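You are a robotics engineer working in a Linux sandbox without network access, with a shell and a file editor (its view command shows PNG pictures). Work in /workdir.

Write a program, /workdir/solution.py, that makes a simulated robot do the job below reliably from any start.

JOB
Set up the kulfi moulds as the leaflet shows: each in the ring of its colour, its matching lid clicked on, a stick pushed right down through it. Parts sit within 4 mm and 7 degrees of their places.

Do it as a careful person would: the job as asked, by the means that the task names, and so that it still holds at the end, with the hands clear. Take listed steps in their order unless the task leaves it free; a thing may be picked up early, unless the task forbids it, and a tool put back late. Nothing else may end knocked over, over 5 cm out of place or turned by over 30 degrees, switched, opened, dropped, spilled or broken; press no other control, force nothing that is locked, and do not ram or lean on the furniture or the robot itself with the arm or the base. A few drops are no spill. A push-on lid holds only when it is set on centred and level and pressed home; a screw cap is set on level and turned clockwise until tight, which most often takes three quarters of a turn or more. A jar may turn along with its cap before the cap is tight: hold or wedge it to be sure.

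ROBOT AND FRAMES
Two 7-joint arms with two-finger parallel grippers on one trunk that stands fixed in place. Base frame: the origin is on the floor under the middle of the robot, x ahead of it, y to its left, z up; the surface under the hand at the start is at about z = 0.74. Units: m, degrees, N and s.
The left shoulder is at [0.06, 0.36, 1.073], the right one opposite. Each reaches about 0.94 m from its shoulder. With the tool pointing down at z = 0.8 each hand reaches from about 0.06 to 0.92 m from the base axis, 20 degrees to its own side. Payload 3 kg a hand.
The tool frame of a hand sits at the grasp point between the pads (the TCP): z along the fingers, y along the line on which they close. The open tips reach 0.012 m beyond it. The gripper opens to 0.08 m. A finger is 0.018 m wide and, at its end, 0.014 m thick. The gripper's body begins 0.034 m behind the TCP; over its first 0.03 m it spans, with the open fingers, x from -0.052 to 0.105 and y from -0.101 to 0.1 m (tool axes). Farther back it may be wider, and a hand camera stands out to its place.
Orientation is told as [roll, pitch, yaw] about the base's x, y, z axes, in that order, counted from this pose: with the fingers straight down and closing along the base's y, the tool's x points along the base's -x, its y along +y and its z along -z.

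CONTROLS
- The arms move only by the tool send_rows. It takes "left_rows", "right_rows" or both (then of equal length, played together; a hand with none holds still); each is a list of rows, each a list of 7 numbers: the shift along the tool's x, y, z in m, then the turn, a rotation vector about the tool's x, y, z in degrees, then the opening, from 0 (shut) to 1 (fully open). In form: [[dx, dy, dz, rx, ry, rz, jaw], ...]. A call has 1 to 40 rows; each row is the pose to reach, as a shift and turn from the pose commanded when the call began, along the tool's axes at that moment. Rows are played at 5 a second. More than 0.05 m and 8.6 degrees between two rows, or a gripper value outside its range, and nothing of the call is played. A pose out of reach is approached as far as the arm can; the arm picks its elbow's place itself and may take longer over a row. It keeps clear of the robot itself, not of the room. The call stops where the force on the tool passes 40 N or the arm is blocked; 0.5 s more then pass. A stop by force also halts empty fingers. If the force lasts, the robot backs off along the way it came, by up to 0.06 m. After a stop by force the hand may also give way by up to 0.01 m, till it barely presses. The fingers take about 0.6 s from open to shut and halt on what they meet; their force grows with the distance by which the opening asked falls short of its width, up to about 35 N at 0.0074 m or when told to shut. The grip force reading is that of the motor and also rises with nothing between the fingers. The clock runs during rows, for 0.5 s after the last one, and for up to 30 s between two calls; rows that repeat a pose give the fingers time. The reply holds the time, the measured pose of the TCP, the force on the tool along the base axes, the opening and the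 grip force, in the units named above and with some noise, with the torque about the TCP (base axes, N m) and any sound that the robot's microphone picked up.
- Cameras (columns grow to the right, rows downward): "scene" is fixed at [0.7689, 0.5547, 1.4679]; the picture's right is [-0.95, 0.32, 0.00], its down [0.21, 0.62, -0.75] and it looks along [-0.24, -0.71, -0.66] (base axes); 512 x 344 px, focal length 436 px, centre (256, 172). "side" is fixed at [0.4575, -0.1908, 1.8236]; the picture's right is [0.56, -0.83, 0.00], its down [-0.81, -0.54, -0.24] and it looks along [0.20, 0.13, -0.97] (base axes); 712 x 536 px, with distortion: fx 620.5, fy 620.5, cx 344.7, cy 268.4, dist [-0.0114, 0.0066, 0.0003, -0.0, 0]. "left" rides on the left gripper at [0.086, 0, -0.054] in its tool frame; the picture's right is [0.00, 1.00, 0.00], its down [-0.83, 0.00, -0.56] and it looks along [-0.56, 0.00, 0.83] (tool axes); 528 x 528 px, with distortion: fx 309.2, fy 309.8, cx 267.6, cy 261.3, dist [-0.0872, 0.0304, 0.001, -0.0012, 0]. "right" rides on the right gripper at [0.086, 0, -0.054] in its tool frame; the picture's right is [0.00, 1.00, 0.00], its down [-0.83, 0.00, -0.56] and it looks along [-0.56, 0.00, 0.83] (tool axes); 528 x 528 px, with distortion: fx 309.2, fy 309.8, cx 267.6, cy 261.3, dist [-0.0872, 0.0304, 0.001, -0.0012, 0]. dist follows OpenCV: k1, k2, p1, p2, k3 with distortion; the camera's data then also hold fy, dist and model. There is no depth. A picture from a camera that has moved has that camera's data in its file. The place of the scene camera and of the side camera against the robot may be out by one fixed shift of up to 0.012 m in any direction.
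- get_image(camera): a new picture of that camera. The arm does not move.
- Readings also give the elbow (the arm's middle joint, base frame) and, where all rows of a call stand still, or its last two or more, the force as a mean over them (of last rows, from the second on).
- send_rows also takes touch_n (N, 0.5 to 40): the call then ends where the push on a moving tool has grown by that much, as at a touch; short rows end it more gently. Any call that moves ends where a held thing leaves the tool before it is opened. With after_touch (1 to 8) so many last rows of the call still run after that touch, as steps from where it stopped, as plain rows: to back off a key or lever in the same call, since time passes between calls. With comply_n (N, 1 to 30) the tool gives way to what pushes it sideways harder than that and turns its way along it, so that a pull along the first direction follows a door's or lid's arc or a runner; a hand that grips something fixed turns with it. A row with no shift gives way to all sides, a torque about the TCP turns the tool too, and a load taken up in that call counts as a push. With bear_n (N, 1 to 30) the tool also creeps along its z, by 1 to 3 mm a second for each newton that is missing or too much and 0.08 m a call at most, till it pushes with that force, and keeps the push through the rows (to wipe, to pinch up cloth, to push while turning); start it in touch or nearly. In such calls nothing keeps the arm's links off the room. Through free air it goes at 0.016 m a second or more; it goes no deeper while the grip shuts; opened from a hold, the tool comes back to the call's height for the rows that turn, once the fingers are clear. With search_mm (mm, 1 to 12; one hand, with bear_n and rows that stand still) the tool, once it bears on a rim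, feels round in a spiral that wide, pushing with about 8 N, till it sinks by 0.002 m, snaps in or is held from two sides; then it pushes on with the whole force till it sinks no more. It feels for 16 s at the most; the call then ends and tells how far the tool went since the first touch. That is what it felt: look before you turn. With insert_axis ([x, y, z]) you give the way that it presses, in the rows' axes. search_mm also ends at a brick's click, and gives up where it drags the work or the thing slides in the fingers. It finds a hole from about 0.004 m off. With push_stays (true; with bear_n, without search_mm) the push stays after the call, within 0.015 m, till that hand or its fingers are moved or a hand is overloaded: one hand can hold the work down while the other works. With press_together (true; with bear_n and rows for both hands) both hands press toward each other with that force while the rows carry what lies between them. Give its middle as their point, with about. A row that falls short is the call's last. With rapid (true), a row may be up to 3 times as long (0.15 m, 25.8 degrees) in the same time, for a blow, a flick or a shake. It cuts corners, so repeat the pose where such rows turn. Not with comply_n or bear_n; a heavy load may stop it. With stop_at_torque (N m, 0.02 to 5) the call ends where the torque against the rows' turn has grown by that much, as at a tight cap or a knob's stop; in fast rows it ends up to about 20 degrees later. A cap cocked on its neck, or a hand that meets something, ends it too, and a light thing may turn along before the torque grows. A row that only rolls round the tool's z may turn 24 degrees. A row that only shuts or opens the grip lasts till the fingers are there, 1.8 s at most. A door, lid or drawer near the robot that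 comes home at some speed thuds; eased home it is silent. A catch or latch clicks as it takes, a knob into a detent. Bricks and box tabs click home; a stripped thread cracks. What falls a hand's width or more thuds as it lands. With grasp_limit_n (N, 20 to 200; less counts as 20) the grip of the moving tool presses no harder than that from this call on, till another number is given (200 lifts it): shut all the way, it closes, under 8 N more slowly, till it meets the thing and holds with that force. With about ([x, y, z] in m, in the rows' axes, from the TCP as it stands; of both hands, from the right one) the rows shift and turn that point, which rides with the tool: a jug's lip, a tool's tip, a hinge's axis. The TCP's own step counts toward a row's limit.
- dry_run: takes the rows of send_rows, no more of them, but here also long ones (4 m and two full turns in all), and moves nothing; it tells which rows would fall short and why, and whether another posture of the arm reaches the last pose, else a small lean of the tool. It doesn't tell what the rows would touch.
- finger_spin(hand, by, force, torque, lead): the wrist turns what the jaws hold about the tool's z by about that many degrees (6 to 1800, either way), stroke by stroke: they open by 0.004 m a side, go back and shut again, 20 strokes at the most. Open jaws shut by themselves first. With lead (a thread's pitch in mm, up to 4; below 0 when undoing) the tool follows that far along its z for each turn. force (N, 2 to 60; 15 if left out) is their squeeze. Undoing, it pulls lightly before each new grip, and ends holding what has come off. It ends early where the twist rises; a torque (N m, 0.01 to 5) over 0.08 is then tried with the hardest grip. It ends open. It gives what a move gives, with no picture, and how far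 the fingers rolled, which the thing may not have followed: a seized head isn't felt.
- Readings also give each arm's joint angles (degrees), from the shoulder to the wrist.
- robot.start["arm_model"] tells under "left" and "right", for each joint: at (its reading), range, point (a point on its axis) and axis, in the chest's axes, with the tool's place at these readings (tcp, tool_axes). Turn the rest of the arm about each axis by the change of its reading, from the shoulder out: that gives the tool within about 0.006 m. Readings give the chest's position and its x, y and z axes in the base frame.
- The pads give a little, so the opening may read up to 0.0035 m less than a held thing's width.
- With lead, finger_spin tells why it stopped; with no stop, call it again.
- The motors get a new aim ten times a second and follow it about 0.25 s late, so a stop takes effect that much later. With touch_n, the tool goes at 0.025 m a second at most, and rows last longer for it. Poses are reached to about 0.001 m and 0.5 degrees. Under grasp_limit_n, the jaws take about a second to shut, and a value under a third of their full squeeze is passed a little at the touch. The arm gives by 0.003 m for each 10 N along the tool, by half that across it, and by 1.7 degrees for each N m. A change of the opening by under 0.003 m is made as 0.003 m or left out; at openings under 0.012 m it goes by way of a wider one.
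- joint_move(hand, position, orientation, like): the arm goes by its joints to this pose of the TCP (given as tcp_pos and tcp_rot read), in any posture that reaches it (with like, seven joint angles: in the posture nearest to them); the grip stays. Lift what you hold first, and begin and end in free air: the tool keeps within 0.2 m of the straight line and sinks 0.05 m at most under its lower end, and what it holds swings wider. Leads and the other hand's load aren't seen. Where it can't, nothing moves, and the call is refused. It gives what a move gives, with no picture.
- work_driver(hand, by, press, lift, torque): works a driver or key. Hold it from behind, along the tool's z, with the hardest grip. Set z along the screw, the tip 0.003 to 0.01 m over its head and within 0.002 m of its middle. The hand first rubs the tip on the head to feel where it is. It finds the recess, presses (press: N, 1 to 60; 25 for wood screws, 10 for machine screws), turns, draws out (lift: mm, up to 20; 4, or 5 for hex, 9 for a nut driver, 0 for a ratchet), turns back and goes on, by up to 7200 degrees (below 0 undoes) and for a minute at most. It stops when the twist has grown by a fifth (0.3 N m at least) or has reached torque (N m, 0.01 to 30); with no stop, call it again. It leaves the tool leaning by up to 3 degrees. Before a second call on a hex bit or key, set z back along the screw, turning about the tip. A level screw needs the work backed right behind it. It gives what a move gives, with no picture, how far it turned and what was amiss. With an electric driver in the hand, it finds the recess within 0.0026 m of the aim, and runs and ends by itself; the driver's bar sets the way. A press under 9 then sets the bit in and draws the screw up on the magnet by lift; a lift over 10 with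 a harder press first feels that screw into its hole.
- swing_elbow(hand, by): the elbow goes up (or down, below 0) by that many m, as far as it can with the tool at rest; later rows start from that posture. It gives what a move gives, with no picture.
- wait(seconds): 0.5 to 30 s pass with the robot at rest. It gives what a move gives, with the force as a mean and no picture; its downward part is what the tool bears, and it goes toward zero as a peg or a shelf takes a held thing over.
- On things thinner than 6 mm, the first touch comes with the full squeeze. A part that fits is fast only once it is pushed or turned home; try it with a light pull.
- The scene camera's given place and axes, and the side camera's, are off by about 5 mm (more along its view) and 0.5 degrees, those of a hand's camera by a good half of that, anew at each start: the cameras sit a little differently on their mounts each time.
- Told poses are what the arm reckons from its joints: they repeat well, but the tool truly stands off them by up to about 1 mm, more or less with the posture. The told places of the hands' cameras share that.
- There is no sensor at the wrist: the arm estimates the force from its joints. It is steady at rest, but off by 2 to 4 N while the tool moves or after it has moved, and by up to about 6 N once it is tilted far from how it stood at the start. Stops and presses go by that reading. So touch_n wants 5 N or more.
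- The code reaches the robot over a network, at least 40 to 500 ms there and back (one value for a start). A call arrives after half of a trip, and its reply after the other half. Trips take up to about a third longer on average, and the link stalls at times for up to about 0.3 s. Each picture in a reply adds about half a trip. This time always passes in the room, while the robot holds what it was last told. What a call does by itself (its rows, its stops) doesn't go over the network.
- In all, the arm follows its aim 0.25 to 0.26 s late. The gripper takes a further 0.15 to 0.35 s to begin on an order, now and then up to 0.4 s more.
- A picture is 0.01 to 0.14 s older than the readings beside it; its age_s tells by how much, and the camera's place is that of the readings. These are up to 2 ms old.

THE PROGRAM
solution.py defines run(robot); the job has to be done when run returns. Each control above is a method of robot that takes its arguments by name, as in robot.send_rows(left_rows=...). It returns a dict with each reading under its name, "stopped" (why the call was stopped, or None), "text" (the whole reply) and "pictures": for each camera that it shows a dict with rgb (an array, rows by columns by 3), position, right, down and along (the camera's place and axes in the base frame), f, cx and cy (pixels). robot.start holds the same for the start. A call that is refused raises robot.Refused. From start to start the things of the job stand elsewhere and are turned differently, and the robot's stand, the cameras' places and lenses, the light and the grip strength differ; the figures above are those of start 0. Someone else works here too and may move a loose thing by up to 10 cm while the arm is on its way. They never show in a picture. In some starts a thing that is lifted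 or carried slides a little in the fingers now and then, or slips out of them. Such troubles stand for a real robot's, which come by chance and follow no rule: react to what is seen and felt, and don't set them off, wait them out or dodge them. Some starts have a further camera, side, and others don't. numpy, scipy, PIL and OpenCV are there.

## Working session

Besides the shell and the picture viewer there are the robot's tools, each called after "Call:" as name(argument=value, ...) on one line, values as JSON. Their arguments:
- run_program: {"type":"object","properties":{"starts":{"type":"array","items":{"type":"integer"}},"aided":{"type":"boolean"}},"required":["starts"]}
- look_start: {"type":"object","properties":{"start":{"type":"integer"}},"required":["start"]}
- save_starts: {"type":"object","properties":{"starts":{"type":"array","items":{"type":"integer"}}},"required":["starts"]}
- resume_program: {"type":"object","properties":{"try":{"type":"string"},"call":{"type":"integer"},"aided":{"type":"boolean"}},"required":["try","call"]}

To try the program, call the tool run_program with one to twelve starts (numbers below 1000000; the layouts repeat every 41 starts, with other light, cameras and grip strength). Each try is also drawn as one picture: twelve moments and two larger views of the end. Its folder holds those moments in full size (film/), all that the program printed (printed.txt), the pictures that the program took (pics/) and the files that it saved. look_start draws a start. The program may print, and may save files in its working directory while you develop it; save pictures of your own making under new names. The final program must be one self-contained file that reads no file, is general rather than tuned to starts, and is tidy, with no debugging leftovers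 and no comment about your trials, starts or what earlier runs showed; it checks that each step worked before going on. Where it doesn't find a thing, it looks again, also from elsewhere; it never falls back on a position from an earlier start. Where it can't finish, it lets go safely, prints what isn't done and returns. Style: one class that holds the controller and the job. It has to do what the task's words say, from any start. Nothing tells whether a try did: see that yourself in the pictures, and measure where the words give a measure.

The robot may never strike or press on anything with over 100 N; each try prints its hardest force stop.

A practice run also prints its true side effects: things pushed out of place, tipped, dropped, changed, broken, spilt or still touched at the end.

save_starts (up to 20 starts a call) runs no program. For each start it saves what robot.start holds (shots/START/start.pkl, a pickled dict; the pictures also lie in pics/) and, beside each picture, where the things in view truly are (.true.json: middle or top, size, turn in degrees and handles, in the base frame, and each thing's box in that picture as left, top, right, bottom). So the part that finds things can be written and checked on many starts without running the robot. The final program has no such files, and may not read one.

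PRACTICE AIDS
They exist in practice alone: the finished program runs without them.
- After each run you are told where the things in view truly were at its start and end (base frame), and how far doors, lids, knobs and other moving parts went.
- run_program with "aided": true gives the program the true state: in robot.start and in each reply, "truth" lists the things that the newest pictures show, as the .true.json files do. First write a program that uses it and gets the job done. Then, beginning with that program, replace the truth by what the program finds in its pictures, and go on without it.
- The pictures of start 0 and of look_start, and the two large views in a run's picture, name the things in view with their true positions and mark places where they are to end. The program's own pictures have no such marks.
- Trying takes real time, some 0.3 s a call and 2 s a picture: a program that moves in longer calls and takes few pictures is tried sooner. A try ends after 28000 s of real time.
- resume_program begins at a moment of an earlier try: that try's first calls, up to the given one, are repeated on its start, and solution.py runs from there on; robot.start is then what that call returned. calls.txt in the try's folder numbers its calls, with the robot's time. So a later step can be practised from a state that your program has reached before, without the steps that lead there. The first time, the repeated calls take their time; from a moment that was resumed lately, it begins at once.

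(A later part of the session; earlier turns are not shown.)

```bash
cd /workdir; ls; cat tools/build.sh; wc -l src/*.py; cat src/a_head.py
```

```text
clean.py
pics
runs
shots
solution.py
src
start0
tools
view
#!/bin/bash
cd /workdir
cat src/a_head.py src/b_see.py src/c_move.py src/d_job.py > clean.py
if [ "$1" = clean ]; then cp clean.py solution.py; else cat clean.py src/z_debug.py > solution.py; fi
python3 -m pyflakes clean.py 2>/dev/null; python3 -c "import ast;ast.parse(open('solution.py').read())"; wc -l clean.py
  287 src/a_head.py
  335 src/b_see.py
  224 src/c_move.py
  326 src/d_job.py
   73 src/z_debug.py
 1245 total
"""Sets up the kulfi moulds: moulds into their rings, lids clicked on, sticks pushed down.

Parts are found by fitting their outlines to the hand cameras' pictures. A hand pose is
[x, y, z, yaw, tilt]: the fingers always close along a level line, and a tilt about that line
extends the reach. Lengths are in metres and angles in degrees.
"""
import functools
import itertools
from types import SimpleNamespace

import cv2
import numpy as np
from scipy.optimize import linear_sum_assignment
from scipy.spatial.transform import Rotation

HANDS = ("left", "right")
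UP = np.array([0.0, 0.0, 1.0])
TOOL_DOWN = np.diag([-1.0, 1.0, -1.0])

TABLE = 0.74
BOARD = TABLE + 0.009
PLATE = BOARD + 0.049
WORK_AREA = np.array([[0.30, -0.80], [1.00, 0.80]])

# The leaflet fills the far row of rings and then the near one, each from right to left.
RING_PITCH, RING_RADIUS = 0.068, 0.031
RING_SLOTS = RING_PITCH * np.array([[row, column] for row in (0.5, -0.5) for column in (-1, 0, 1)])
RACK_HALF_SIZE = (0.071, 0.109)

# pieces: convex solids of revolution as (radius, height) profiles; mouth: the opening's edge;
# seat: the foot's height in the rack; width, overlap, squeeze: the grip on the top end;
# opening, release: the fingers' opening for taking and for letting go; hover: the foot's height
# over its opening for the first look, and rise: the hand's way down from there.
SHAPES = {
    "mould": SimpleNamespace(
        pieces=[[(0.0145, 0.0), (0.022, 0.066), (0.022, 0.075)]], mouth=(0.0205, 0.075),
        radius=0.022, length=0.075, seat=PLATE - 0.043, width=0.043, overlap=0.020, squeeze=20,
        opening=0.064, release=0.056, hover=0.045, rise=0.09),
    "lid": SimpleNamespace(
        pieces=[[(0.025, 0.0), (0.025, 0.0105), (0.024, 0.0118)], [(0.007, 0.0118), (0.007, 0.0253)]],
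        mouth=(0.005, 0.0253),
        radius=0.025, length=0.0253, seat=PLATE + 0.0228, width=0.014, overlap=0.0115, squeeze=200,
        opening=0.036, release=0.030, hover=0.065, rise=0.075),
    "stick": SimpleNamespace(
        pieces=[[(0.0025, 0.0), (0.0025, 0.125)]], mouth=None,
        radius=0.0025, length=0.125, seat=PLATE - 0.040, width=0.005, overlap=0.024, squeeze=200,
        opening=0.022, release=0.020, hover=0.045, rise=0.135),
}
HOLDER_HEIGHT = 0.025

FULL_OPENING = 0.08
ARM_GIVE = 0.0005
SPARE_REACH = 0.007
TRAVEL_GAP = 0.018
HOVER = 0.10
YAWS = np.arange(-240.0, 241.0, 10.0)
TILTS = (0.0, 7.0, -7.0, 14.0, -14.0, 21.0, -21.0, 28.0, -28.0)
SEARCH_OFFSETS = [(0.13, 0.0), (0.07, 0.24), (0.07, -0.24), (-0.12, 0.15), (-0.12, -0.15), (0.0, 0.48), (0.0, -0.48)]
ATTEMPTS = 5

# Hue range and least saturation, after balancing the picture on the wooden board.
HUES = {"purple": (-100, -38, 0.2), "pink": (-30, 14, 0.17), "red": (-6, 18, 0.35),
        "yellow": (37, 58, 0.57), "green": (70, 150, 0.26), "blue": (205, 245, 0.25),
        "bamboo": (24, 46, 0.36)}
COLOURS = [colour for colour in HUES if colour != "bamboo"]
WOOD_RGB = np.array([1.26, 1.0, 0.70])


def unit(vectors):
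    return vectors / np.maximum(np.linalg.norm(vectors, axis=-1, keepdims=True), 1e-12)


def turned(rotation_vector):
    return cv2.Rodrigues(np.asarray(rotation_vector, float))[0]


def heading(yaw):
    """The level unit vector at a yaw."""
    return np.array([np.cos(np.radians(yaw)), np.sin(np.radians(yaw)), 0.0])


def tool_axes(pose):
    """The tool's axes as columns; a positive tilt swings the fingertips along the heading."""
    return turned(np.radians(pose[3]) * UP) @ turned([0.0, -np.radians(pose[4]), 0.0]) @ TOOL_DOWN


def raised(pose, by):
    return pose + [0.0, 0.0, by, 0.0, 0.0]


def lean(axis):
    """Degrees between an axis and the vertical."""
    return np.degrees(np.arccos(np.clip(axis[2], -1.0, 1.0)))


def circle(centre, axis, radius, count=48):
    first = unit(np.cross(axis, [1.0, 0.0, 0.0] if abs(axis[0]) < 0.8 else UP))
    angles = np.linspace(0.0, 2.0 * np.pi, count, endpoint=False)[:, None]
    return centre + radius * (np.cos(angles) * first + np.sin(angles) * np.cross(axis, first))


def solid_points(kind, foot, axis, count=48):
    """Points on the edge circles of a part, one array for each convex piece."""
    return [np.vstack([circle(foot + height * axis, axis, radius, count) for radius, height in piece])
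            for piece in SHAPES[kind].pieces]


def matt_points(part):
    """Like solid_points, but without a mould's lower wall, which mirrors the board."""
    if part.kind != "mould":
        return solid_points(part.kind, part.foot, part.axis, 24)
    return [np.vstack([circle(part.foot + height * part.axis, part.axis, radius, 24)
                       for radius, height in ((0.020, 0.05), (0.022, 0.075))])]


def finger_boxes(opening):
    """Both fingers as (low, high) boxes in the tool frame."""
    half = opening / 2.0
    sections = [(0.009, 0.0, 0.0145, -0.007, 0.012), (0.0095, 0.006, 0.020, -0.016, -0.007),
                (0.0105, 0.008, 0.027, -0.040, -0.016)]
    return [((-x, side * (half + inner), top), (x, side * (half + outer), tip))
            for side in (-1, 1) for x, inner, outer, top, tip in sections]


def hand_points(opening):
    """Points on the fingers, body, cable box, camera and wrist, in the tool frame."""
    boxes = [(box, 0.005) for box in finger_boxes(opening)] + [
        (((-0.024, -0.103, -0.100), (0.024, 0.103, -0.034)), 0.010),
        (((-0.054, -0.020, -0.090), (-0.025, 0.020, -0.042)), 0.010),
        (((0.068, -0.022, -0.085), (0.110, 0.022, -0.044)), 0.010),
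        (((0.025, -0.008, -0.070), (0.070, 0.008, -0.062)), 0.010),
        (((-0.090, -0.090, -0.115), (0.090, 0.090, -0.115)), 0.020)]
    points = []
    for (low, high), spacing in boxes:
        ticks = [np.linspace(a, b, int(np.ceil(abs(b - a) / spacing)) + 1) for a, b in zip(low, high)]
        grid = np.array(list(itertools.product(*ticks)))
        points.append(grid[np.isclose(grid[:, 0], low[0]) | np.isclose(grid[:, 0], high[0])
                           | np.isclose(grid[:, 2], high[2])])
    return np.vstack(points)


def column_offsets(points, columns):
    """How far each point lies beside and above each of some rounded upright boxes.

    A column is [x, y, yaw, half length, half width, corner radius, top].
    """
    x, y, yaw, half_length, half_width, radius, top = np.array(columns).T
    dx, dy = points[:, 0, None] - x, points[:, 1, None] - y
    cos, sin = np.cos(np.radians(yaw)), np.sin(np.radians(yaw))
    beside = np.hypot(np.maximum(np.abs(dx * cos + dy * sin) - half_length, 0.0),
                      np.maximum(np.abs(dy * cos - dx * sin) - half_width, 0.0)) - radius
    return beside, points[:, 2, None] - top


def project(view, points):
    """Pixel places of points in the base frame."""
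    local = (points - view.position) @ view.axes
    depth = np.maximum(local[..., 2], 1e-3)
    x, y = np.clip(local[..., 0] / depth, -2.0, 2.0), np.clip(local[..., 1] / depth, -2.0, 2.0)
    k1, k2, p1, p2, k3 = view.distortion
    r2 = x * x + y * y
    gain = 1.0 + r2 * (k1 + r2 * (k2 + r2 * k3))
    return view.centre + view.focal * np.stack([x * gain + 2 * p1 * x * y + p2 * (r2 + 2 * x * x),
                                                y * gain + p1 * (r2 + 2 * y * y) + 2 * p2 * x * y], -1)


def on_plane(view, pixel, height):
    """Where a pixel's ray meets the level plane at a height."""
    flat = ((np.asarray(pixel, float) - view.centre) / view.focal).reshape(1, 1, 2)
    ray = view.axes @ np.append(cv2.undistortPoints(flat, np.eye(3), view.distortion), 1.0)
    return view.position + ray * (height - view.position[2]) / min(ray[2], -1e-3)


def sample(image, pixels, outside=0.0):
    """Interpolates an image at an array of pixel places."""
    grid = np.atleast_2d(pixels).astype(np.float32)
    grid = grid.reshape(grid.shape[0], -1, 2)
    values = cv2.remap(image, grid, None, cv2.INTER_LINEAR, borderValue=outside)
    return values.reshape(pixels.shape[:-1] + image.shape[2:])


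def painted(view, solids, grow=0):
    """A mask of the picture's pixels that some convex point sets cover."""
    mask = np.zeros(view.hidden.shape, np.uint8)
    for points in solids:
        if ((points - view.position) @ view.axes[:, 2]).min() > 0.01:
            hull = cv2.convexHull(np.round(project(view, points) * 8).astype(np.int32))
            cv2.fillConvexPoly(mask, hull, 1, shift=3)
    if grow:
        mask = cv2.dilate(mask, cv2.getStructuringElement(cv2.MORPH_ELLIPSE, (2 * grow + 1,) * 2))
    return mask.astype(np.float32)


def thin_lines(view):
    """How much each pixel looks like part of a thin bamboo-coloured line."""
    levels = np.clip(view.features + np.float32([80, 80, 0]), 0, 255).astype(np.uint8)
    contrast = np.linalg.norm(levels.astype(np.float32) - cv2.medianBlur(levels, 21), axis=2)
    return np.clip((contrast - 2.0) / 10.0, 0.0, 1.0) * view.masks["bamboo"]


def loop_normals(pixels):
    """Outward normals along a closed convex curve in a picture."""
    tangents = np.roll(pixels, -1, axis=0) - np.roll(pixels, 1, axis=0)
    normals = unit(tangents[:, ::-1] * [1.0, -1.0])
    return normals * np.sign(((pixels - pixels.mean(axis=0)) * normals).sum())


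def outline(view, kind, foot, axis):
    """Points on a part's silhouette, and their outward normals in the picture."""
    solids = solid_points(kind, foot, axis)
    hulls = [solid[cv2.convexHull(project(view, solid).astype(np.float32), returnPoints=False).ravel()]
             for solid in solids]
    spacing, least = (5.0, 0.25) if kind == "stick" else (3.5, 0.0)
    points, normals = [], []
    for hull in hulls:
        ends = np.vstack([hull, hull[:1]])
        steps = np.maximum(np.linalg.norm(np.diff(project(view, ends), axis=0), axis=1) / spacing, least)
        along = np.concatenate([[0.0], np.cumsum(steps)])
        at = np.linspace(0.0, along[-1], int(np.clip(along[-1], 12, 200)), endpoint=False)
        loop = np.stack([np.interp(at, along, ends[:, i]) for i in range(3)], axis=1)
        pixels = project(view, loop)
        shown = np.ones(len(loop), bool)
        for other in hulls:
            if other is not hull:
                shown &= sample(painted(view, [other]), pixels) < 0.1
        points.append(loop[shown])
        normals.append(loop_normals(pixels)[shown])
    return np.vstack(points), np.vstack(normals)


def find_edges(view, pixels, normals, reach, colour):
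    """Seeks along each normal the edge where a colour ends, or with no colour where dark ends.

    Returns how far along the normals the edges lie, and how sure each one is.
    """
    offsets = np.arange(-reach - 2.5, reach + 2.6, 0.5)
    lines = pixels[:, None] + offsets[:, None] * normals[:, None]
    profile = sample(view.features, lines)
    change = profile[:, 4:] - profile[:, :-4]
    strength = np.linalg.norm(change, axis=2) if colour else np.maximum(1.5 * change[..., 2], 0.0)
    score = strength[:, 2:-2] * np.exp(-0.5 * (offsets[4:-4] / reach) ** 2)
    if colour:
        inside = sample(view.masks[colour], lines)
        floor = 0.5 if colour == "bamboo" else 0.2
        score *= floor + np.clip(inside[:, :-8] - inside[:, 8:], 0.0, 1.0)
    around = score.argmax(axis=1)[:, None] + np.arange(5)
    peak = np.take_along_axis(strength, around, axis=1)
    mass = np.maximum(peak - 0.6 * peak.max(axis=1, keepdims=True), 1e-6)
    shift = (mass * offsets[2:-2][around]).sum(axis=1) / mass.sum(axis=1)
    crest = np.maximum(peak[:, 0], peak[:, 4]) < peak.max(axis=1)
    return shift, np.clip((peak[:, 2] - 2.0) / 10.0, 0.0, 1.0) * crest


def fit_edges(marks, spread, reaches):
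    """Fits a model's parameters to edges in pictures, by robust Gauss-Newton steps.

    marks(x) lists groups (view, normals, colour, pixels), where pixels(x) places the group's
    marks in the view. spread is each parameter's expected size. Returns the parameters and the
    share of the visible marks that lie on an edge.
    """
    spread = np.asarray(spread, float)
    x, support = np.zeros(len(spread)), 0.0
    for reach in reaches:
        slopes, shifts, weights = [], [], []
        for view, normals, colour, pixels in marks(x):
            at = pixels(x)
            shown = sample(view.hidden, at, outside=1.0) < 0.1
            if shown.any():
                shift, weight = find_edges(view, at[shown], normals[shown], reach, colour)
                slope = [((pixels(x + 1e-3 * step) - at) * normals).sum(axis=1) for step in np.diag(spread)]
                slopes.append(1e3 * np.array(slope).T[shown])
                shifts.append(shift)
                weights.append(weight)
        if sum(map(len, shifts)) < 10:
            return x, 0.0
        slopes, shifts, weights = np.vstack(slopes), np.concatenate(shifts), np.concatenate(weights)
        step = np.zeros(len(x))
        for scale in np.geomspace(reach, max(0.5, reach / 6.0), 6):
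            trust = weights / (1.0 + ((shifts - slopes @ step) / scale) ** 2) ** 2
            step = np.linalg.solve(slopes.T @ (trust[:, None] * slopes) + np.eye(len(x)),
                                   slopes.T @ (trust * shifts) - x / spread)
        x = x + step * spread
        support = np.mean((np.abs(shifts - slopes @ step) < 1.0) & (weights > 0.15))
    return x, support
```

```bash
cd /workdir; cat src/b_see.py
```

```text
class KulfiJob:
    """The robot's controller, what it knows of the scene, and the job."""

    def __init__(self, robot):
        self.robot = robot
        self.reading = robot.start
        self.arms = {hand: self.describe_arm(hand) for hand in HANDS}
        self.balance = {}
        self.rack = None
        self.order = []
        self.fixtures = []
        self.holder_yaw = 0.0
        self.parts = []

    def describe_arm(self, hand):
        """The arm's dimensions from its model, and the state kept for its hand."""
        model = self.robot.start["arm_model"][hand]
        points, tcp = np.array(model["point"]), np.array(model["tcp"])
        along = np.array(model["tool_axes"][2])
        wrist = tcp - points[5]
        return SimpleNamespace(
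            shoulder=points[1] + self.robot.start["chest position"],
            span=np.linalg.norm(points[3] - points[1]) + np.linalg.norm(points[4] - points[3]),
            length=wrist @ along, offset=np.linalg.norm(np.cross(wrist, along)),
            side=1.0 if hand == "left" else -1.0, roll_range=model["range"][6],
            yaw=0.0, opening=FULL_OPENING, squeeze=200, parked=False, held=None, grip=None,
            mounts=[], camera_error=np.zeros(6))

    # ---------------------------------------------------------------- pictures

    def look(self, camera):
        return self.make_view(camera, self.robot.get_image(camera=camera)["pictures"][camera])

    def make_view(self, camera, picture):
        """Prepares a picture: colour masks, edge features, hidden pixels and the camera's pose."""
        image = cv2.GaussianBlur(picture["rgb"].astype(np.float32), (0, 0), 0.7)
        image = (image * self.white_balance(camera, image)).astype(np.float32)
        hue, saturation, value = cv2.split(cv2.cvtColor(image, cv2.COLOR_RGB2HSV))
        hue = (hue + 105.0) % 360.0 - 105.0
        masks = {colour: (hue > low) & (hue < high) & (saturation > least) & (value > 8)
                 for colour, (low, high, least) in HUES.items()}
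        reddish = hue + 40.0 * saturation > 25.0
        masks["red"] &= reddish
        masks["pink"] &= ~reddish
        wood = (hue > 24) & (hue < 38) & (saturation > 0.3) & (saturation < 0.6)
        red, green, blue = cv2.split(image)
        hidden = np.ones(hue.shape, np.float32)
        hidden[5:-5, 5:-5] = 0.0
        view = SimpleNamespace(
            told=(np.array(picture["position"], float),
                  np.array([picture["right"], picture["down"], picture["along"]], float).T),
            focal=np.array([picture["f"], picture.get("fy", picture["f"])]),
            centre=np.array([picture["cx"], picture["cy"]]),
            distortion=np.array(picture.get("dist", np.zeros(5)), float),
            masks={colour: mask.astype(np.float32) for colour, mask in masks.items()},
            features=cv2.merge([red - green, green - blue, (red + green + blue) / 4.5])
            * np.float32(110.0 / np.median(value)),
            value=value / np.median(value[wood] if wood.sum() > 1000 else value), hidden=hidden)
        view.position, view.axes = view.told
        if camera in HANDS:
            self.mount_view(camera, view)
        return view

    def white_balance(self, camera, image):
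        """Channel gains that give the board its usual colour, taken once for each camera."""
        if camera not in self.balance:
            hue, saturation, _ = cv2.split(cv2.cvtColor(image, cv2.COLOR_RGB2HSV))
            wood = image[(hue > 18) & (hue < 40) & (saturation > 0.3) & (saturation < 0.66)]
            if len(wood) < 0.03 * hue.size:
                return np.ones(3)
            self.balance[camera] = WOOD_RGB / np.median(wood / wood[:, 1:2], axis=0)
        return self.balance[camera]

    def mount_view(self, hand, view):
        """Gives a hand camera's view its corrected pose and the tool's, and hides the fingers."""
        arm = self.arms[hand]
        position, axes = self.measured(hand)
        arm.mounts.append(np.column_stack([axes.T @ view.axes, axes.T @ (view.position - position)]))
        mount = np.mean(arm.mounts, axis=0)
        view.tool = view.axes @ mount[:, :3].T
        view.tcp = view.position - view.tool @ mount[:, 3]
        view.position, view.axes = self.true_camera(view, arm.camera_error)
        if arm.held:
            self.carry_along(hand, view.tcp, view.tool)
        corners = [np.array(list(itertools.product(*zip(*box))))
                   for box in finger_boxes(self.reading[hand + "_grip_width"])]
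        corners.append(np.array(list(itertools.product((-0.02, 0.02), (-0.1, 0.1), (-0.06, -0.036)))))
        fingers = painted(view, [view.tcp + box @ view.tool.T for box in corners], grow=3)
        view.hidden = np.maximum(view.hidden, fingers)

    @staticmethod
    def true_camera(view, error):
        position, axes = view.told
        return position + axes @ error[:3], axes @ turned(error[3:])

    @staticmethod
    def without(view, parts):
        """The view with the pixels that some parts cover hidden as well."""
        solids = [solid for part in parts for solid in solid_points(part.kind, part.foot, part.axis, 16)]
        return SimpleNamespace(**{**vars(view), "hidden": np.maximum(view.hidden, painted(view, solids, 2))})

    # ---------------------------------------------------------------- the rack

    @staticmethod
    def ring_centres(rack):
        """The six rings' centres for a rack pose [x, y, yaw]."""
        return (np.append(rack[:2], PLATE) + RING_SLOTS[:, :1] * heading(rack[2])
                + RING_SLOTS[:, 1:] * heading(rack[2] + 90.0))

    def seat(self, part):
        """Where the foot of a part belongs."""
        return np.append(self.ring_centres(self.rack)[part.ring, :2], SHAPES[part.kind].seat)

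    def spot_rack(self, views):
        """Seeks the grid of six coloured rings, and reads each ring's colour."""
        cell = 0.003
        xs, ys = (np.arange(low, high, cell) for low, high in WORK_AREA.T)
        plane = np.stack(np.broadcast_arrays(xs[:, None], ys, PLATE), axis=-1)
        distance = cell * np.hypot(*np.mgrid[-12:13, -12:13])
        band, hole = np.abs(distance - 0.026) < 0.004, distance < 0.016
        kernel = (band / band.sum() - hole / hole.sum()).astype(np.float32)
        ringness = np.zeros((len(COLOURS),) + plane.shape[:2], np.float32)
        for view in views:
            pixels = project(view, plane)
            for layer, colour in zip(ringness, COLOURS):
                np.maximum(layer, cv2.filter2D(sample(view.masks[colour], pixels), -1, kernel), out=layer)
        any_ring, best = ringness.max(axis=0), (0.0, None, None)
        for yaw in np.arange(-90.0, 90.0, 3.0):
            slots = np.round(self.ring_centres([0.0, 0.0, yaw])[:, :2] / cell).astype(int)
            total = sum(np.roll(any_ring, -slot, axis=(0, 1)) for slot in slots) / len(slots)
            i, j = np.unravel_index(total.argmax(), total.shape)
            if total[i, j] > best[0]:
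                best = (total[i, j], np.array([xs[i], ys[j], yaw]), slots + [i, j])
        if best[0] < 0.45:
            return False
        self.rack = best[1]
        if not self.order:
            shares = ringness[:, best[2][:, 0], best[2][:, 1]].T
            self.order = [COLOURS[k] for k in linear_sum_assignment(shares, maximize=True)[1]]
        return True

    def fit_rack(self, views, reaches, camera_error=None):
        """Refines the rack's pose on the rings' edges; given a camera error, refines that too."""
        centre = np.append(self.rack[:2], PLATE)
        rings = [circle(ring, UP, RING_RADIUS, 40) for ring in self.ring_centres(self.rack)]

        def pixels(view, ring, x):
            if camera_error is not None:
                view.position, view.axes = self.true_camera(view, camera_error + x[5:])
            return project(view, centre + [x[0], x[1], 0.0] + (ring - centre) @ turned(x[2:5]).T)

        def marks(x):
            return [(view, loop_normals(pixels(view, ring, x)), colour,
                     lambda x, view=view, ring=ring: pixels(view, ring, x))
                    for view in views for ring, colour in zip(rings, self.order)]

        spread = [0.01, 0.01, 0.0003, 0.0003, 0.05] + [0.003] * 3 + [0.005] * 3
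        x, support = fit_edges(marks, spread[:5] if camera_error is None else spread, reaches)
        if support < 0.45:
            return False
        self.rack = self.rack + [x[0], x[1], np.degrees(x[4])]
        if camera_error is not None:
            camera_error += x[5:]
            for view in views:
                view.position, view.axes = self.true_camera(view, camera_error)
        return True

    # ---------------------------------------------------------------- the parts

    @staticmethod
    def fit_part(views, part, shifts, turns=(), pivot=None, reaches=(8, 4, 2, 2), lowest=-1.0):
        """Fits a part's outline, letting it shift along and turn about the given vectors.

        Each vector's length is the expected size of that change. Marks under the height lowest
        are left out. Returns the fitted copy, with the share of its outline that was seen.
        """
        shape = SHAPES[part.kind]
        pivot = part.foot if pivot is None else pivot
        twists = np.array([np.append(shift, np.zeros(3)) for shift in shifts]
                          + [np.append(np.zeros(3), turn) for turn in turns])

        def motion(x):
            twist = x @ twists
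            return pivot + twist[:3], turned(twist[3:])

        def placed(x):
            origin, turn = motion(x)
            return origin + turn @ (part.foot - pivot), turn @ part.axis

        def group(view, x, points, normals, colour):
            origin, turn = motion(x)
            keep = points[:, 2] > lowest
            local = (points[keep] - origin) @ turn
            return view, normals[keep], colour, lambda y: project(view, motion(y)[0] + local @ motion(y)[1].T)

        def marks(x):
            foot, axis = placed(x)
            groups = []
            for view in views:
                groups.append(group(view, x, *outline(view, part.kind, foot, axis), part.colour))
                if shape.mouth:
                    middle = foot + shape.mouth[1] * axis
                    mouth, eye = circle(middle, axis, shape.mouth[0]), unit(view.position - middle)
                    near = (mouth - middle) @ eye > -0.2 * shape.mouth[0]
                    if eye @ axis > 0.25:
                        groups.append(group(view, x, mouth[near], loop_normals(project(view, mouth))[near], None))
            return [found for found in groups if len(found[1])]

        x, support = fit_edges(marks, np.ones(len(twists)), reaches)
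        foot, axis = placed(x)
        return SimpleNamespace(**{**vars(part), "foot": foot, "axis": axis, "support": support})

    def unexplained(self, view, part):
        """The view with what is known to share a part's colour, or to stand before it, hidden."""
        distance = np.linalg.norm(part.foot[:2] - view.position[:2])
        others = [other for other in self.parts if other.name != part.name and other.state != "lost"
                  and (other.state == "held" or other.colour == part.colour and other.state == "set"
                       or other.kind != "stick" and 0.03 < np.linalg.norm(other.foot[:2] - part.foot[:2])
                       and np.linalg.norm(other.foot[:2] - view.position[:2]) < distance)]
        view = self.without(view, others)
        if part.colour in self.order:
            ring = circle(self.ring_centres(self.rack)[part.ring], UP, RING_RADIUS + 0.002)
            view.hidden = np.maximum(view.hidden, painted(view, [ring], 2))
        return view

    @staticmethod
    def template(view, part):
        """Masks of the visible pixels inside a part's outline and just around it."""
        solids = solid_points(part.kind, part.foot, part.axis, 24)
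        grow = int(np.clip(0.12 * np.sqrt(painted(view, solids).sum()), 3, 9))
        return painted(view, matt_points(part)), painted(view, solids, grow) - painted(view, solids, 1)

    def likeness(self, view, part):
        """How well a part's colour fills just its outline, and how much of the outline shows."""
        inside, around = self.template(view, part)
        shown, mask = 1.0 - view.hidden, view.masks[part.colour]
        hull = cv2.convexHull(project(view, np.vstack(matt_points(part))).astype(np.float32))
        seen = (inside * shown).sum()
        if seen < 40 or (around * shown).sum() < 10:
            return 0.0, 0.0
        fill = (mask * inside * shown).sum() / seen
        spill = (mask * around * shown).sum() / (around * shown).sum()
        top = shown * painted(view, [circle(part.foot + SHAPES[part.kind].length * part.axis, part.axis, 0.016)])
        shade = np.median(view.value[top > 0]) if top.any() else 0.55
        doubt = np.clip(2.0 * (shade - 0.55) * (1.0 if part.kind == "mould" else -1.0), 0.0, 0.4)
        return fill - 1.5 * spill - doubt, min(1.0, seen / cv2.contourArea(hull))

    def slide_onto_colour(self, view, part):
        """Shifts a supposed part over its surface to where its colour best fills its outline."""
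        inside, around = self.template(view, part)
        x, y, width, height = cv2.boundingRect((inside + around).astype(np.uint8))
        if inside.sum() < 30 or around.sum() < 10:
            return
        kernel = (inside / inside.sum() - 0.7 * around / around.sum())[y:y + height, x:x + width]
        pad = max(width, height) // 2
        mask = np.pad(np.where(view.hidden > 0, 0.4, view.masks[part.colour]).astype(np.float32), pad,
                      constant_values=0.4)
        scores = cv2.matchTemplate(mask[y:y + height + 2 * pad, x:x + width + 2 * pad],
                                   kernel.astype(np.float32), cv2.TM_CCORR)
        middle = part.foot + part.axis * SHAPES[part.kind].length / 2.0
        shift = np.array(cv2.minMaxLoc(scores)[3]) - pad
        part.foot = part.foot + on_plane(view, project(view, middle) + shift, middle[2]) - middle

    def candidates(self, view, part):
        """Poses in which a mould or lid would explain one of the view's patches of its colour."""
        mask = cv2.morphologyEx(view.masks[part.colour] * (1.0 - view.hidden), cv2.MORPH_OPEN, np.ones((3, 3)))
        _, _, stats, centres = cv2.connectedComponentsWithStats(mask.astype(np.uint8))
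        half = SHAPES[part.kind].length / 2.0
        for blob in 1 + np.argsort(-stats[1:, cv2.CC_STAT_AREA])[:5]:
            middle = on_plane(view, centres[blob], BOARD + half)
            scale = view.focal[0] / np.linalg.norm(middle - view.position)
            if (np.all((WORK_AREA[0] < middle[:2]) & (middle[:2] < WORK_AREA[1]))
                    and 4e-4 < stats[blob, cv2.CC_STAT_AREA] / scale ** 2 < 1e-2):
                guess = SimpleNamespace(**{**vars(part), "foot": middle - half * UP, "axis": UP})
                for _ in range(2):
                    self.slide_onto_colour(view, guess)
                yield guess

    def locate(self, views, part, near=np.inf):
        """Seeks a loose mould or lid in some views; where it is found, notes its pose."""
        best, best_score = None, 0.62
        blank = SimpleNamespace(**{**vars(part), "foot": np.append(views[0].position[:2], BOARD)})
        for view in views:
            for guess in self.candidates(self.unexplained(view, blank), part):
                if near < np.inf and np.linalg.norm(guess.foot - part.foot) > near:
                    continue
                rates = np.array([self.likeness(self.unexplained(other, guess), guess) for other in views])
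                weights = np.where(rates[:, 1] > 0.45, rates[:, 1], 0.0)
                score = rates[:, 0] @ weights / (weights.sum() + 0.1)
                if score > best_score:
                    best, best_score = guess, score
        if best is None:
            return False
        best = self.fit_part([self.without(view, self.held_parts()) for view in views], best,
                             np.diag([0.01, 0.01, 0.0005]))
        if best.support < 0.4:
            return False
        part.foot, part.axis, part.state = best.foot, best.axis, "loose"
        return True

    def held_parts(self):
        return [part for part in self.parts if part.state == "held"]

    def spot_sticks(self, views):
        """The upright sticks, outside the rack, that several views agree on."""
        cell, shape = 0.002, SHAPES["stick"]
        xs, ys = (np.arange(middle - 0.3, middle + 0.3, cell) for middle in self.rack[:2])
        votes, voters = np.zeros((len(xs), len(ys))), np.zeros((len(xs), len(ys)))
        for view in views:
            lines = thin_lines(view)
            for share, sign in [(share, 1.0) for share in np.linspace(0.35, 0.96, 7)] + [(1.06, -1.0), (1.12, -1.0)]:
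                level = np.stack(np.broadcast_arrays(xs[:, None], ys, BOARD + share * shape.length), axis=-1)
                pixels = project(view, level)
                shown = 1.0 - sample(view.hidden, pixels, outside=1.0)
                votes += sign * shown * sample(lines, pixels)
                voters += shown * (sign > 0)
        score, sticks = cv2.GaussianBlur(votes / (voters + 5.0), (0, 0), 0.7), []
        for centre in self.ring_centres(self.rack):
            score[np.hypot(xs[:, None] - centre[0], ys - centre[1]) < RING_PITCH * 0.75] = 0.0
        while len(sticks) < len(COLOURS) and score.max() > 0.25:
            i, j = np.unravel_index(score.argmax(), score.shape)
            peak = score[i, j]
            score[np.hypot(xs[:, None] - xs[i], ys - ys[j]) < 0.028] = 0.0
            guess = SimpleNamespace(kind="stick", colour="bamboo", foot=np.array([xs[i], ys[j], BOARD]), axis=UP)
            stick = self.fit_stick(views, guess, 0.003)
            stick.peak = peak
            if stick.support > 0.45:
                sticks.append(stick)
        return sticks

    def fit_stick(self, views, stick, spread):
        """Fits a stick that stands in its holder, where it may lean a little."""
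        return self.fit_part(views, stick, spread * np.eye(3)[:2], 0.008 * np.eye(3)[:2],
                             stick.foot + 0.1 * stick.axis, (4, 3, 2, 2), BOARD + HOLDER_HEIGHT + 0.005)
```

```bash
cd /workdir; cat src/c_move.py
```

```text
    # ---------------------------------------------------------------- motion

    def measured(self, hand):
        """The tool's position, and its axes as columns."""
        turn = Rotation.from_euler("xyz", self.reading[hand + "_tcp_rot"], degrees=True)
        return np.array(self.reading[hand + "_tcp_pos"]), turn.as_matrix() @ TOOL_DOWN

    def pose(self, hand):
        position, axes = self.measured(hand)
        yaw = np.degrees(np.arctan2(-axes[0, 1], axes[1, 1]))
        yaw += 360.0 * round((self.arms[hand].yaw - yaw) / 360.0)
        return np.array([*position, yaw, np.degrees(np.arctan2(axes[:, 2] @ heading(yaw), -axes[2, 2]))])

    def push(self, hand):
        """The upward force on the tool."""
        return self.reading[hand + "_contact_force"][2]

    def send(self, hand, rows, **options):
        """Plays rows of shift and turn, and tells whether they were stopped."""
        arm = self.arms[hand]
        rows = [[*map(float, row), arm.opening / FULL_OPENING] for row in rows]
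        self.reading = self.robot.send_rows(**{hand + "_rows": rows}, **options)
        arm.yaw = self.pose(hand)[3]
        if arm.held:
            part = arm.held
            self.carry_along(hand, *self.measured(hand))
            if self.reading[hand + "_grip_width"] < 0.5 * SHAPES[part.kind].width:
                arm.held, part.state = None, "lost"
                raise RuntimeError("it slipped out of the fingers")
        return bool(self.reading["stopped"])

    def carry_along(self, hand, position, axes):
        """Places the held part according to a pose of the tool."""
        arm = self.arms[hand]
        arm.held.foot, arm.held.axis = position + axes @ arm.grip[0], axes @ arm.grip[1]

    def follow(self, hand, way, step=0.035):
        """Moves through free air along some poses, and checks that the last one is reached."""
        poses = [self.pose(hand)]
        for goal in way:
            change = goal - poses[-1]
            count = max(np.linalg.norm(change[:3]) / step, np.linalg.norm(change[3:]) / 8.0, 1.0)
            poses.extend(np.linspace(poses[-1], goal, int(np.ceil(count)) + 1)[1:])
        poses = poses[1:] + poses[-1:]
        while poses:
            (position, axes), yaw = self.measured(hand), self.pose(hand)[3]
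            batch = list(itertools.takewhile(lambda pose: abs(pose[3] - yaw) < 130.0, poses[:40]))
            poses = poses[len(batch):]
            if self.send(hand, [[*(axes.T @ (pose[:3] - position)),
                                 *Rotation.from_matrix(axes.T @ tool_axes(pose)).as_rotvec(degrees=True)]
                                for pose in batch], grasp_limit_n=self.arms[hand].squeeze):
                raise RuntimeError("the arm was stopped on its way")
        miss = self.pose(hand) - way[-1]
        if np.linalg.norm(miss[:3]) > 0.005 or np.abs(miss[3:]).max() > 3.0:
            raise RuntimeError("the arm fell short")

    def shift(self, hand, vector, step=0.005, **options):
        """Shifts the commanded pose without turning it, and tells whether that was stopped."""
        count = int(np.clip(np.ceil(np.linalg.norm(vector) / step), 1, 38))
        local = self.measured(hand)[1].T @ vector
        shares = np.minimum(np.arange(1, count + 3) / count, 1.0)
        return self.send(hand, [[*(share * local), 0.0, 0.0, 0.0] for share in shares], **options)

    def travel(self, hand, goal):
        """Goes up, across and down to a pose, with the other hand out of the way."""
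        for other in HANDS:
            if other != hand and not self.arms[other].parked:
                self.park(other)
        self.arms[hand].parked = False
        self.go_over(hand, goal)

    def park(self, hand):
        self.go_over(hand, np.array([0.40, 0.45 * self.arms[hand].side, 1.05, 0.0, 0.0]))
        self.arms[hand].parked = True
        self.raise_elbow(hand)

    def raise_elbow(self, hand):
        """Brings back an elbow that has drifted sideways."""
        if abs(self.reading[hand + "_joint angles"][2]) > 25.0:
            self.reading = self.robot.swing_elbow(hand=hand, by=0.1)

    def go_over(self, hand, goal):
        start = self.pose(hand)
        change = goal - start
        count = int(np.ceil(max(np.linalg.norm(change[:2]) / 0.032, np.linalg.norm(change[3:]) / 7.5, 1.0)))
        way = np.linspace(start, goal, count + 1)
        height = max(self.clear_height(hand, pose) for pose in way)
        way[:, 2] = np.linspace(max(start[2], height), max(goal[2], height), count + 1)
        if way[0, 2] > start[2] + 0.004:
            self.follow(hand, [self.within_reach(hand, way[0])], step=0.025)
        self.follow(hand, [self.within_reach(hand, pose) for pose in way[1:]])
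        if way[-1, 2] > goal[2] + 0.001:
            self.follow(hand, [self.within_reach(hand, goal)], step=0.025)

    def grip(self, hand, part):
        """Shuts the fingers on a part, and checks that they hold it."""
        arm, shape = self.arms[hand], SHAPES[part.kind]
        arm.opening, arm.squeeze = 0.0, shape.squeeze
        for _ in range(3):
            self.send(hand, np.zeros((5, 6)), grasp_limit_n=arm.squeeze)
            if self.reading[hand + "_grasp_force"] > 14.0:
                break
        if abs(self.reading[hand + "_grip_width"] - shape.width) > min(0.005, 0.5 * shape.width):
            self.release(hand, shape.opening)
            raise RuntimeError("the fingers did not close on it")
        position, axes = self.measured(hand)
        foot, axis = axes.T @ (part.foot - position), axes.T @ part.axis
        arm.held, part.state = part, "held"
        arm.grip = (foot * [1.0, 0.0, 1.0], unit(axis * [1.0, 0.0, 1.0]))

    def release(self, hand, opening):
        arm = self.arms[hand]
        if arm.held:
            arm.held.state, arm.held = "loose", None
        arm.opening = opening
        for _ in range(3):
            self.send(hand, np.zeros((3, 6)))
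            if self.reading[hand + "_grip_width"] > opening - 0.002:
                return

    # ---------------------------------------------------------------- planning

    def stretch(self, hand, pose):
        """How far a pose takes the wrist from the shoulder, less the arm's full span."""
        arm, along = self.arms[hand], tool_axes(pose)[:, 2]
        reach = pose[:3] - arm.length * along - arm.shoulder
        return np.linalg.norm(reach - arm.offset * unit(reach - (reach @ along) * along)) - arm.span

    def within_reach(self, hand, pose):
        """The pose, drawn toward the shoulder as far as needed."""
        inward = np.append(unit((self.arms[hand].shoulder - pose[:3])[:2]), np.zeros(3))
        for _ in range(3):
            pose = pose + inward * max(self.stretch(hand, pose) + SPARE_REACH, 0.0)
        return pose

    def bearing(self, hand, point):
        offset = point[:2] - self.arms[hand].shoulder[:2]
        return np.degrees(np.arctan2(offset[1], offset[0]))

    def obstacles(self, ignored=()):
        """The board, the rack, the fixtures and all parts but the named ones, as columns."""
        columns = [[0.0, 0.0, 0.0, 2.0, 2.0, 0.0, BOARD]] + self.fixtures
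        if self.rack is not None:
            columns.append([*self.rack, *RACK_HALF_SIZE, 0.0, PLATE])
        for part in self.parts:
            if part.state in ("loose", "set") and part.name not in ignored:
                shape = SHAPES[part.kind]
                half = part.axis * shape.length / 2.0
                top = part.foot[2] + half[2] + abs(half[2]) + shape.radius * np.linalg.norm(part.axis[:2])
                columns.append([*(part.foot + half)[:2], np.degrees(np.arctan2(half[1], half[0])),
                                np.linalg.norm(half[:2]), 0.0, shape.radius, top])
        return columns

    def clear_height(self, hand, pose):
        """The least height at which the hand and its load pass safely over all beneath a pose."""
        arm = self.arms[hand]
        points = [hand_points(arm.opening or self.reading[hand + "_grip_width"])]
        if arm.held:
            points += solid_points(arm.held.kind, *arm.grip, 12)
        points = pose[:3] + np.vstack(points) @ tool_axes(pose).T
        beside, above = column_offsets(points, self.obstacles())
        over_moulds = points[:, 2].min() - BOARD - SHAPES["mould"].length
        return pose[2] + TRAVEL_GAP - min(above[beside < TRAVEL_GAP].min(), over_moulds)

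    def pose_cost(self, hand, pose, opening, columns, rise):
        """How awkward a working pose is, to be reached from a height rise above it."""
        arm = self.arms[hand]
        spare = -max(self.stretch(hand, pose), self.stretch(hand, raised(pose, rise)))
        roll = arm.side * (pose[3] - self.bearing(hand, pose))
        margin = 12.0 + 1.2 * abs(pose[4] * np.sin(np.radians(roll)))
        if spare < SPARE_REACH or not arm.roll_range[0] + margin < roll < arm.roll_range[1] - margin:
            return np.inf
        beside, above = column_offsets(pose[:3] + hand_points(opening) @ tool_axes(pose).T, columns)
        gap = np.hypot(np.maximum(beside, 0.0), np.maximum(above, 0.0)).min()
        if gap < 0.002:
            return np.inf
        return (0.012 / min(gap, 0.016)) ** 2 + max(0.0, 0.035 - spare) / 0.01 + abs(roll) / 120.0

    @staticmethod
    def grasp_pose(part, yaw, tilt):
        """The pose for taking a standing part by its top end."""
        shape = SHAPES[part.kind]
        tips = 0.012 * np.cos(np.radians(tilt)) + 0.009 * abs(np.sin(np.radians(tilt)))
        return np.array([*(part.foot + (shape.length - shape.overlap + tips) * part.axis), yaw, tilt])

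    @staticmethod
    def holding_pose(grip, foot, yaw):
        """The pose that holds a gripped part upright with its foot at a place."""
        pose = np.array([0.0, 0.0, 0.0, yaw, np.degrees(np.arctan2(-grip[1][0], -grip[1][2]))])
        pose[:3] = foot - tool_axes(pose) @ grip[0]
        return pose

    def grasp_cost(self, hand, part, pose):
        cost = self.pose_cost(hand, pose, SHAPES[part.kind].opening, self.obstacles([part.name]), HOVER)
        if part.kind == "stick":
            cost += 2.0 * np.sin(np.radians(pose[3] - self.holder_yaw)) ** 4
        return cost + abs(pose[3] - self.arms[hand].yaw) / 240.0

    def best_placing(self, hand, part, grip, foot, yaw_before):
        """The cost and yaw of the easiest way to set a gripped part down."""
        shape = SHAPES[part.kind]
        columns = self.obstacles([other.name for other in self.parts if other.ring == part.ring
                                  and other.state == "set"] + [part.name])
        return min((self.pose_cost(hand, self.holding_pose(grip, foot, yaw), shape.release, columns, shape.rise)
                    + abs(yaw - yaw_before) / 240.0, yaw) for yaw in YAWS)

    def plan(self, part):
        """Chooses the hand and the grasp that make taking and setting a part easiest."""
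        best = (np.inf, None, None)
        for tilt, hand in itertools.product(TILTS, HANDS):
            cost = abs(tilt) / 8.0 + 0.7 * self.arms[hand].parked
            if cost > best[0]:
                continue
            taking, yaw = min((self.grasp_cost(hand, part, self.grasp_pose(part, yaw, tilt)), yaw) for yaw in YAWS)
            if cost + taking < best[0]:
                pose = self.grasp_pose(part, yaw, tilt)
                grip = (tool_axes(pose).T @ (part.foot - pose[:3]), tool_axes(pose).T @ part.axis)
                cost += taking + self.best_placing(hand, part, grip, self.seat(part), yaw)[0]
                if cost < best[0]:
                    best = (cost, hand, pose)
        if best[1] is None:
            raise RuntimeError("no hand can take it to its place")
        return best[1:]
```

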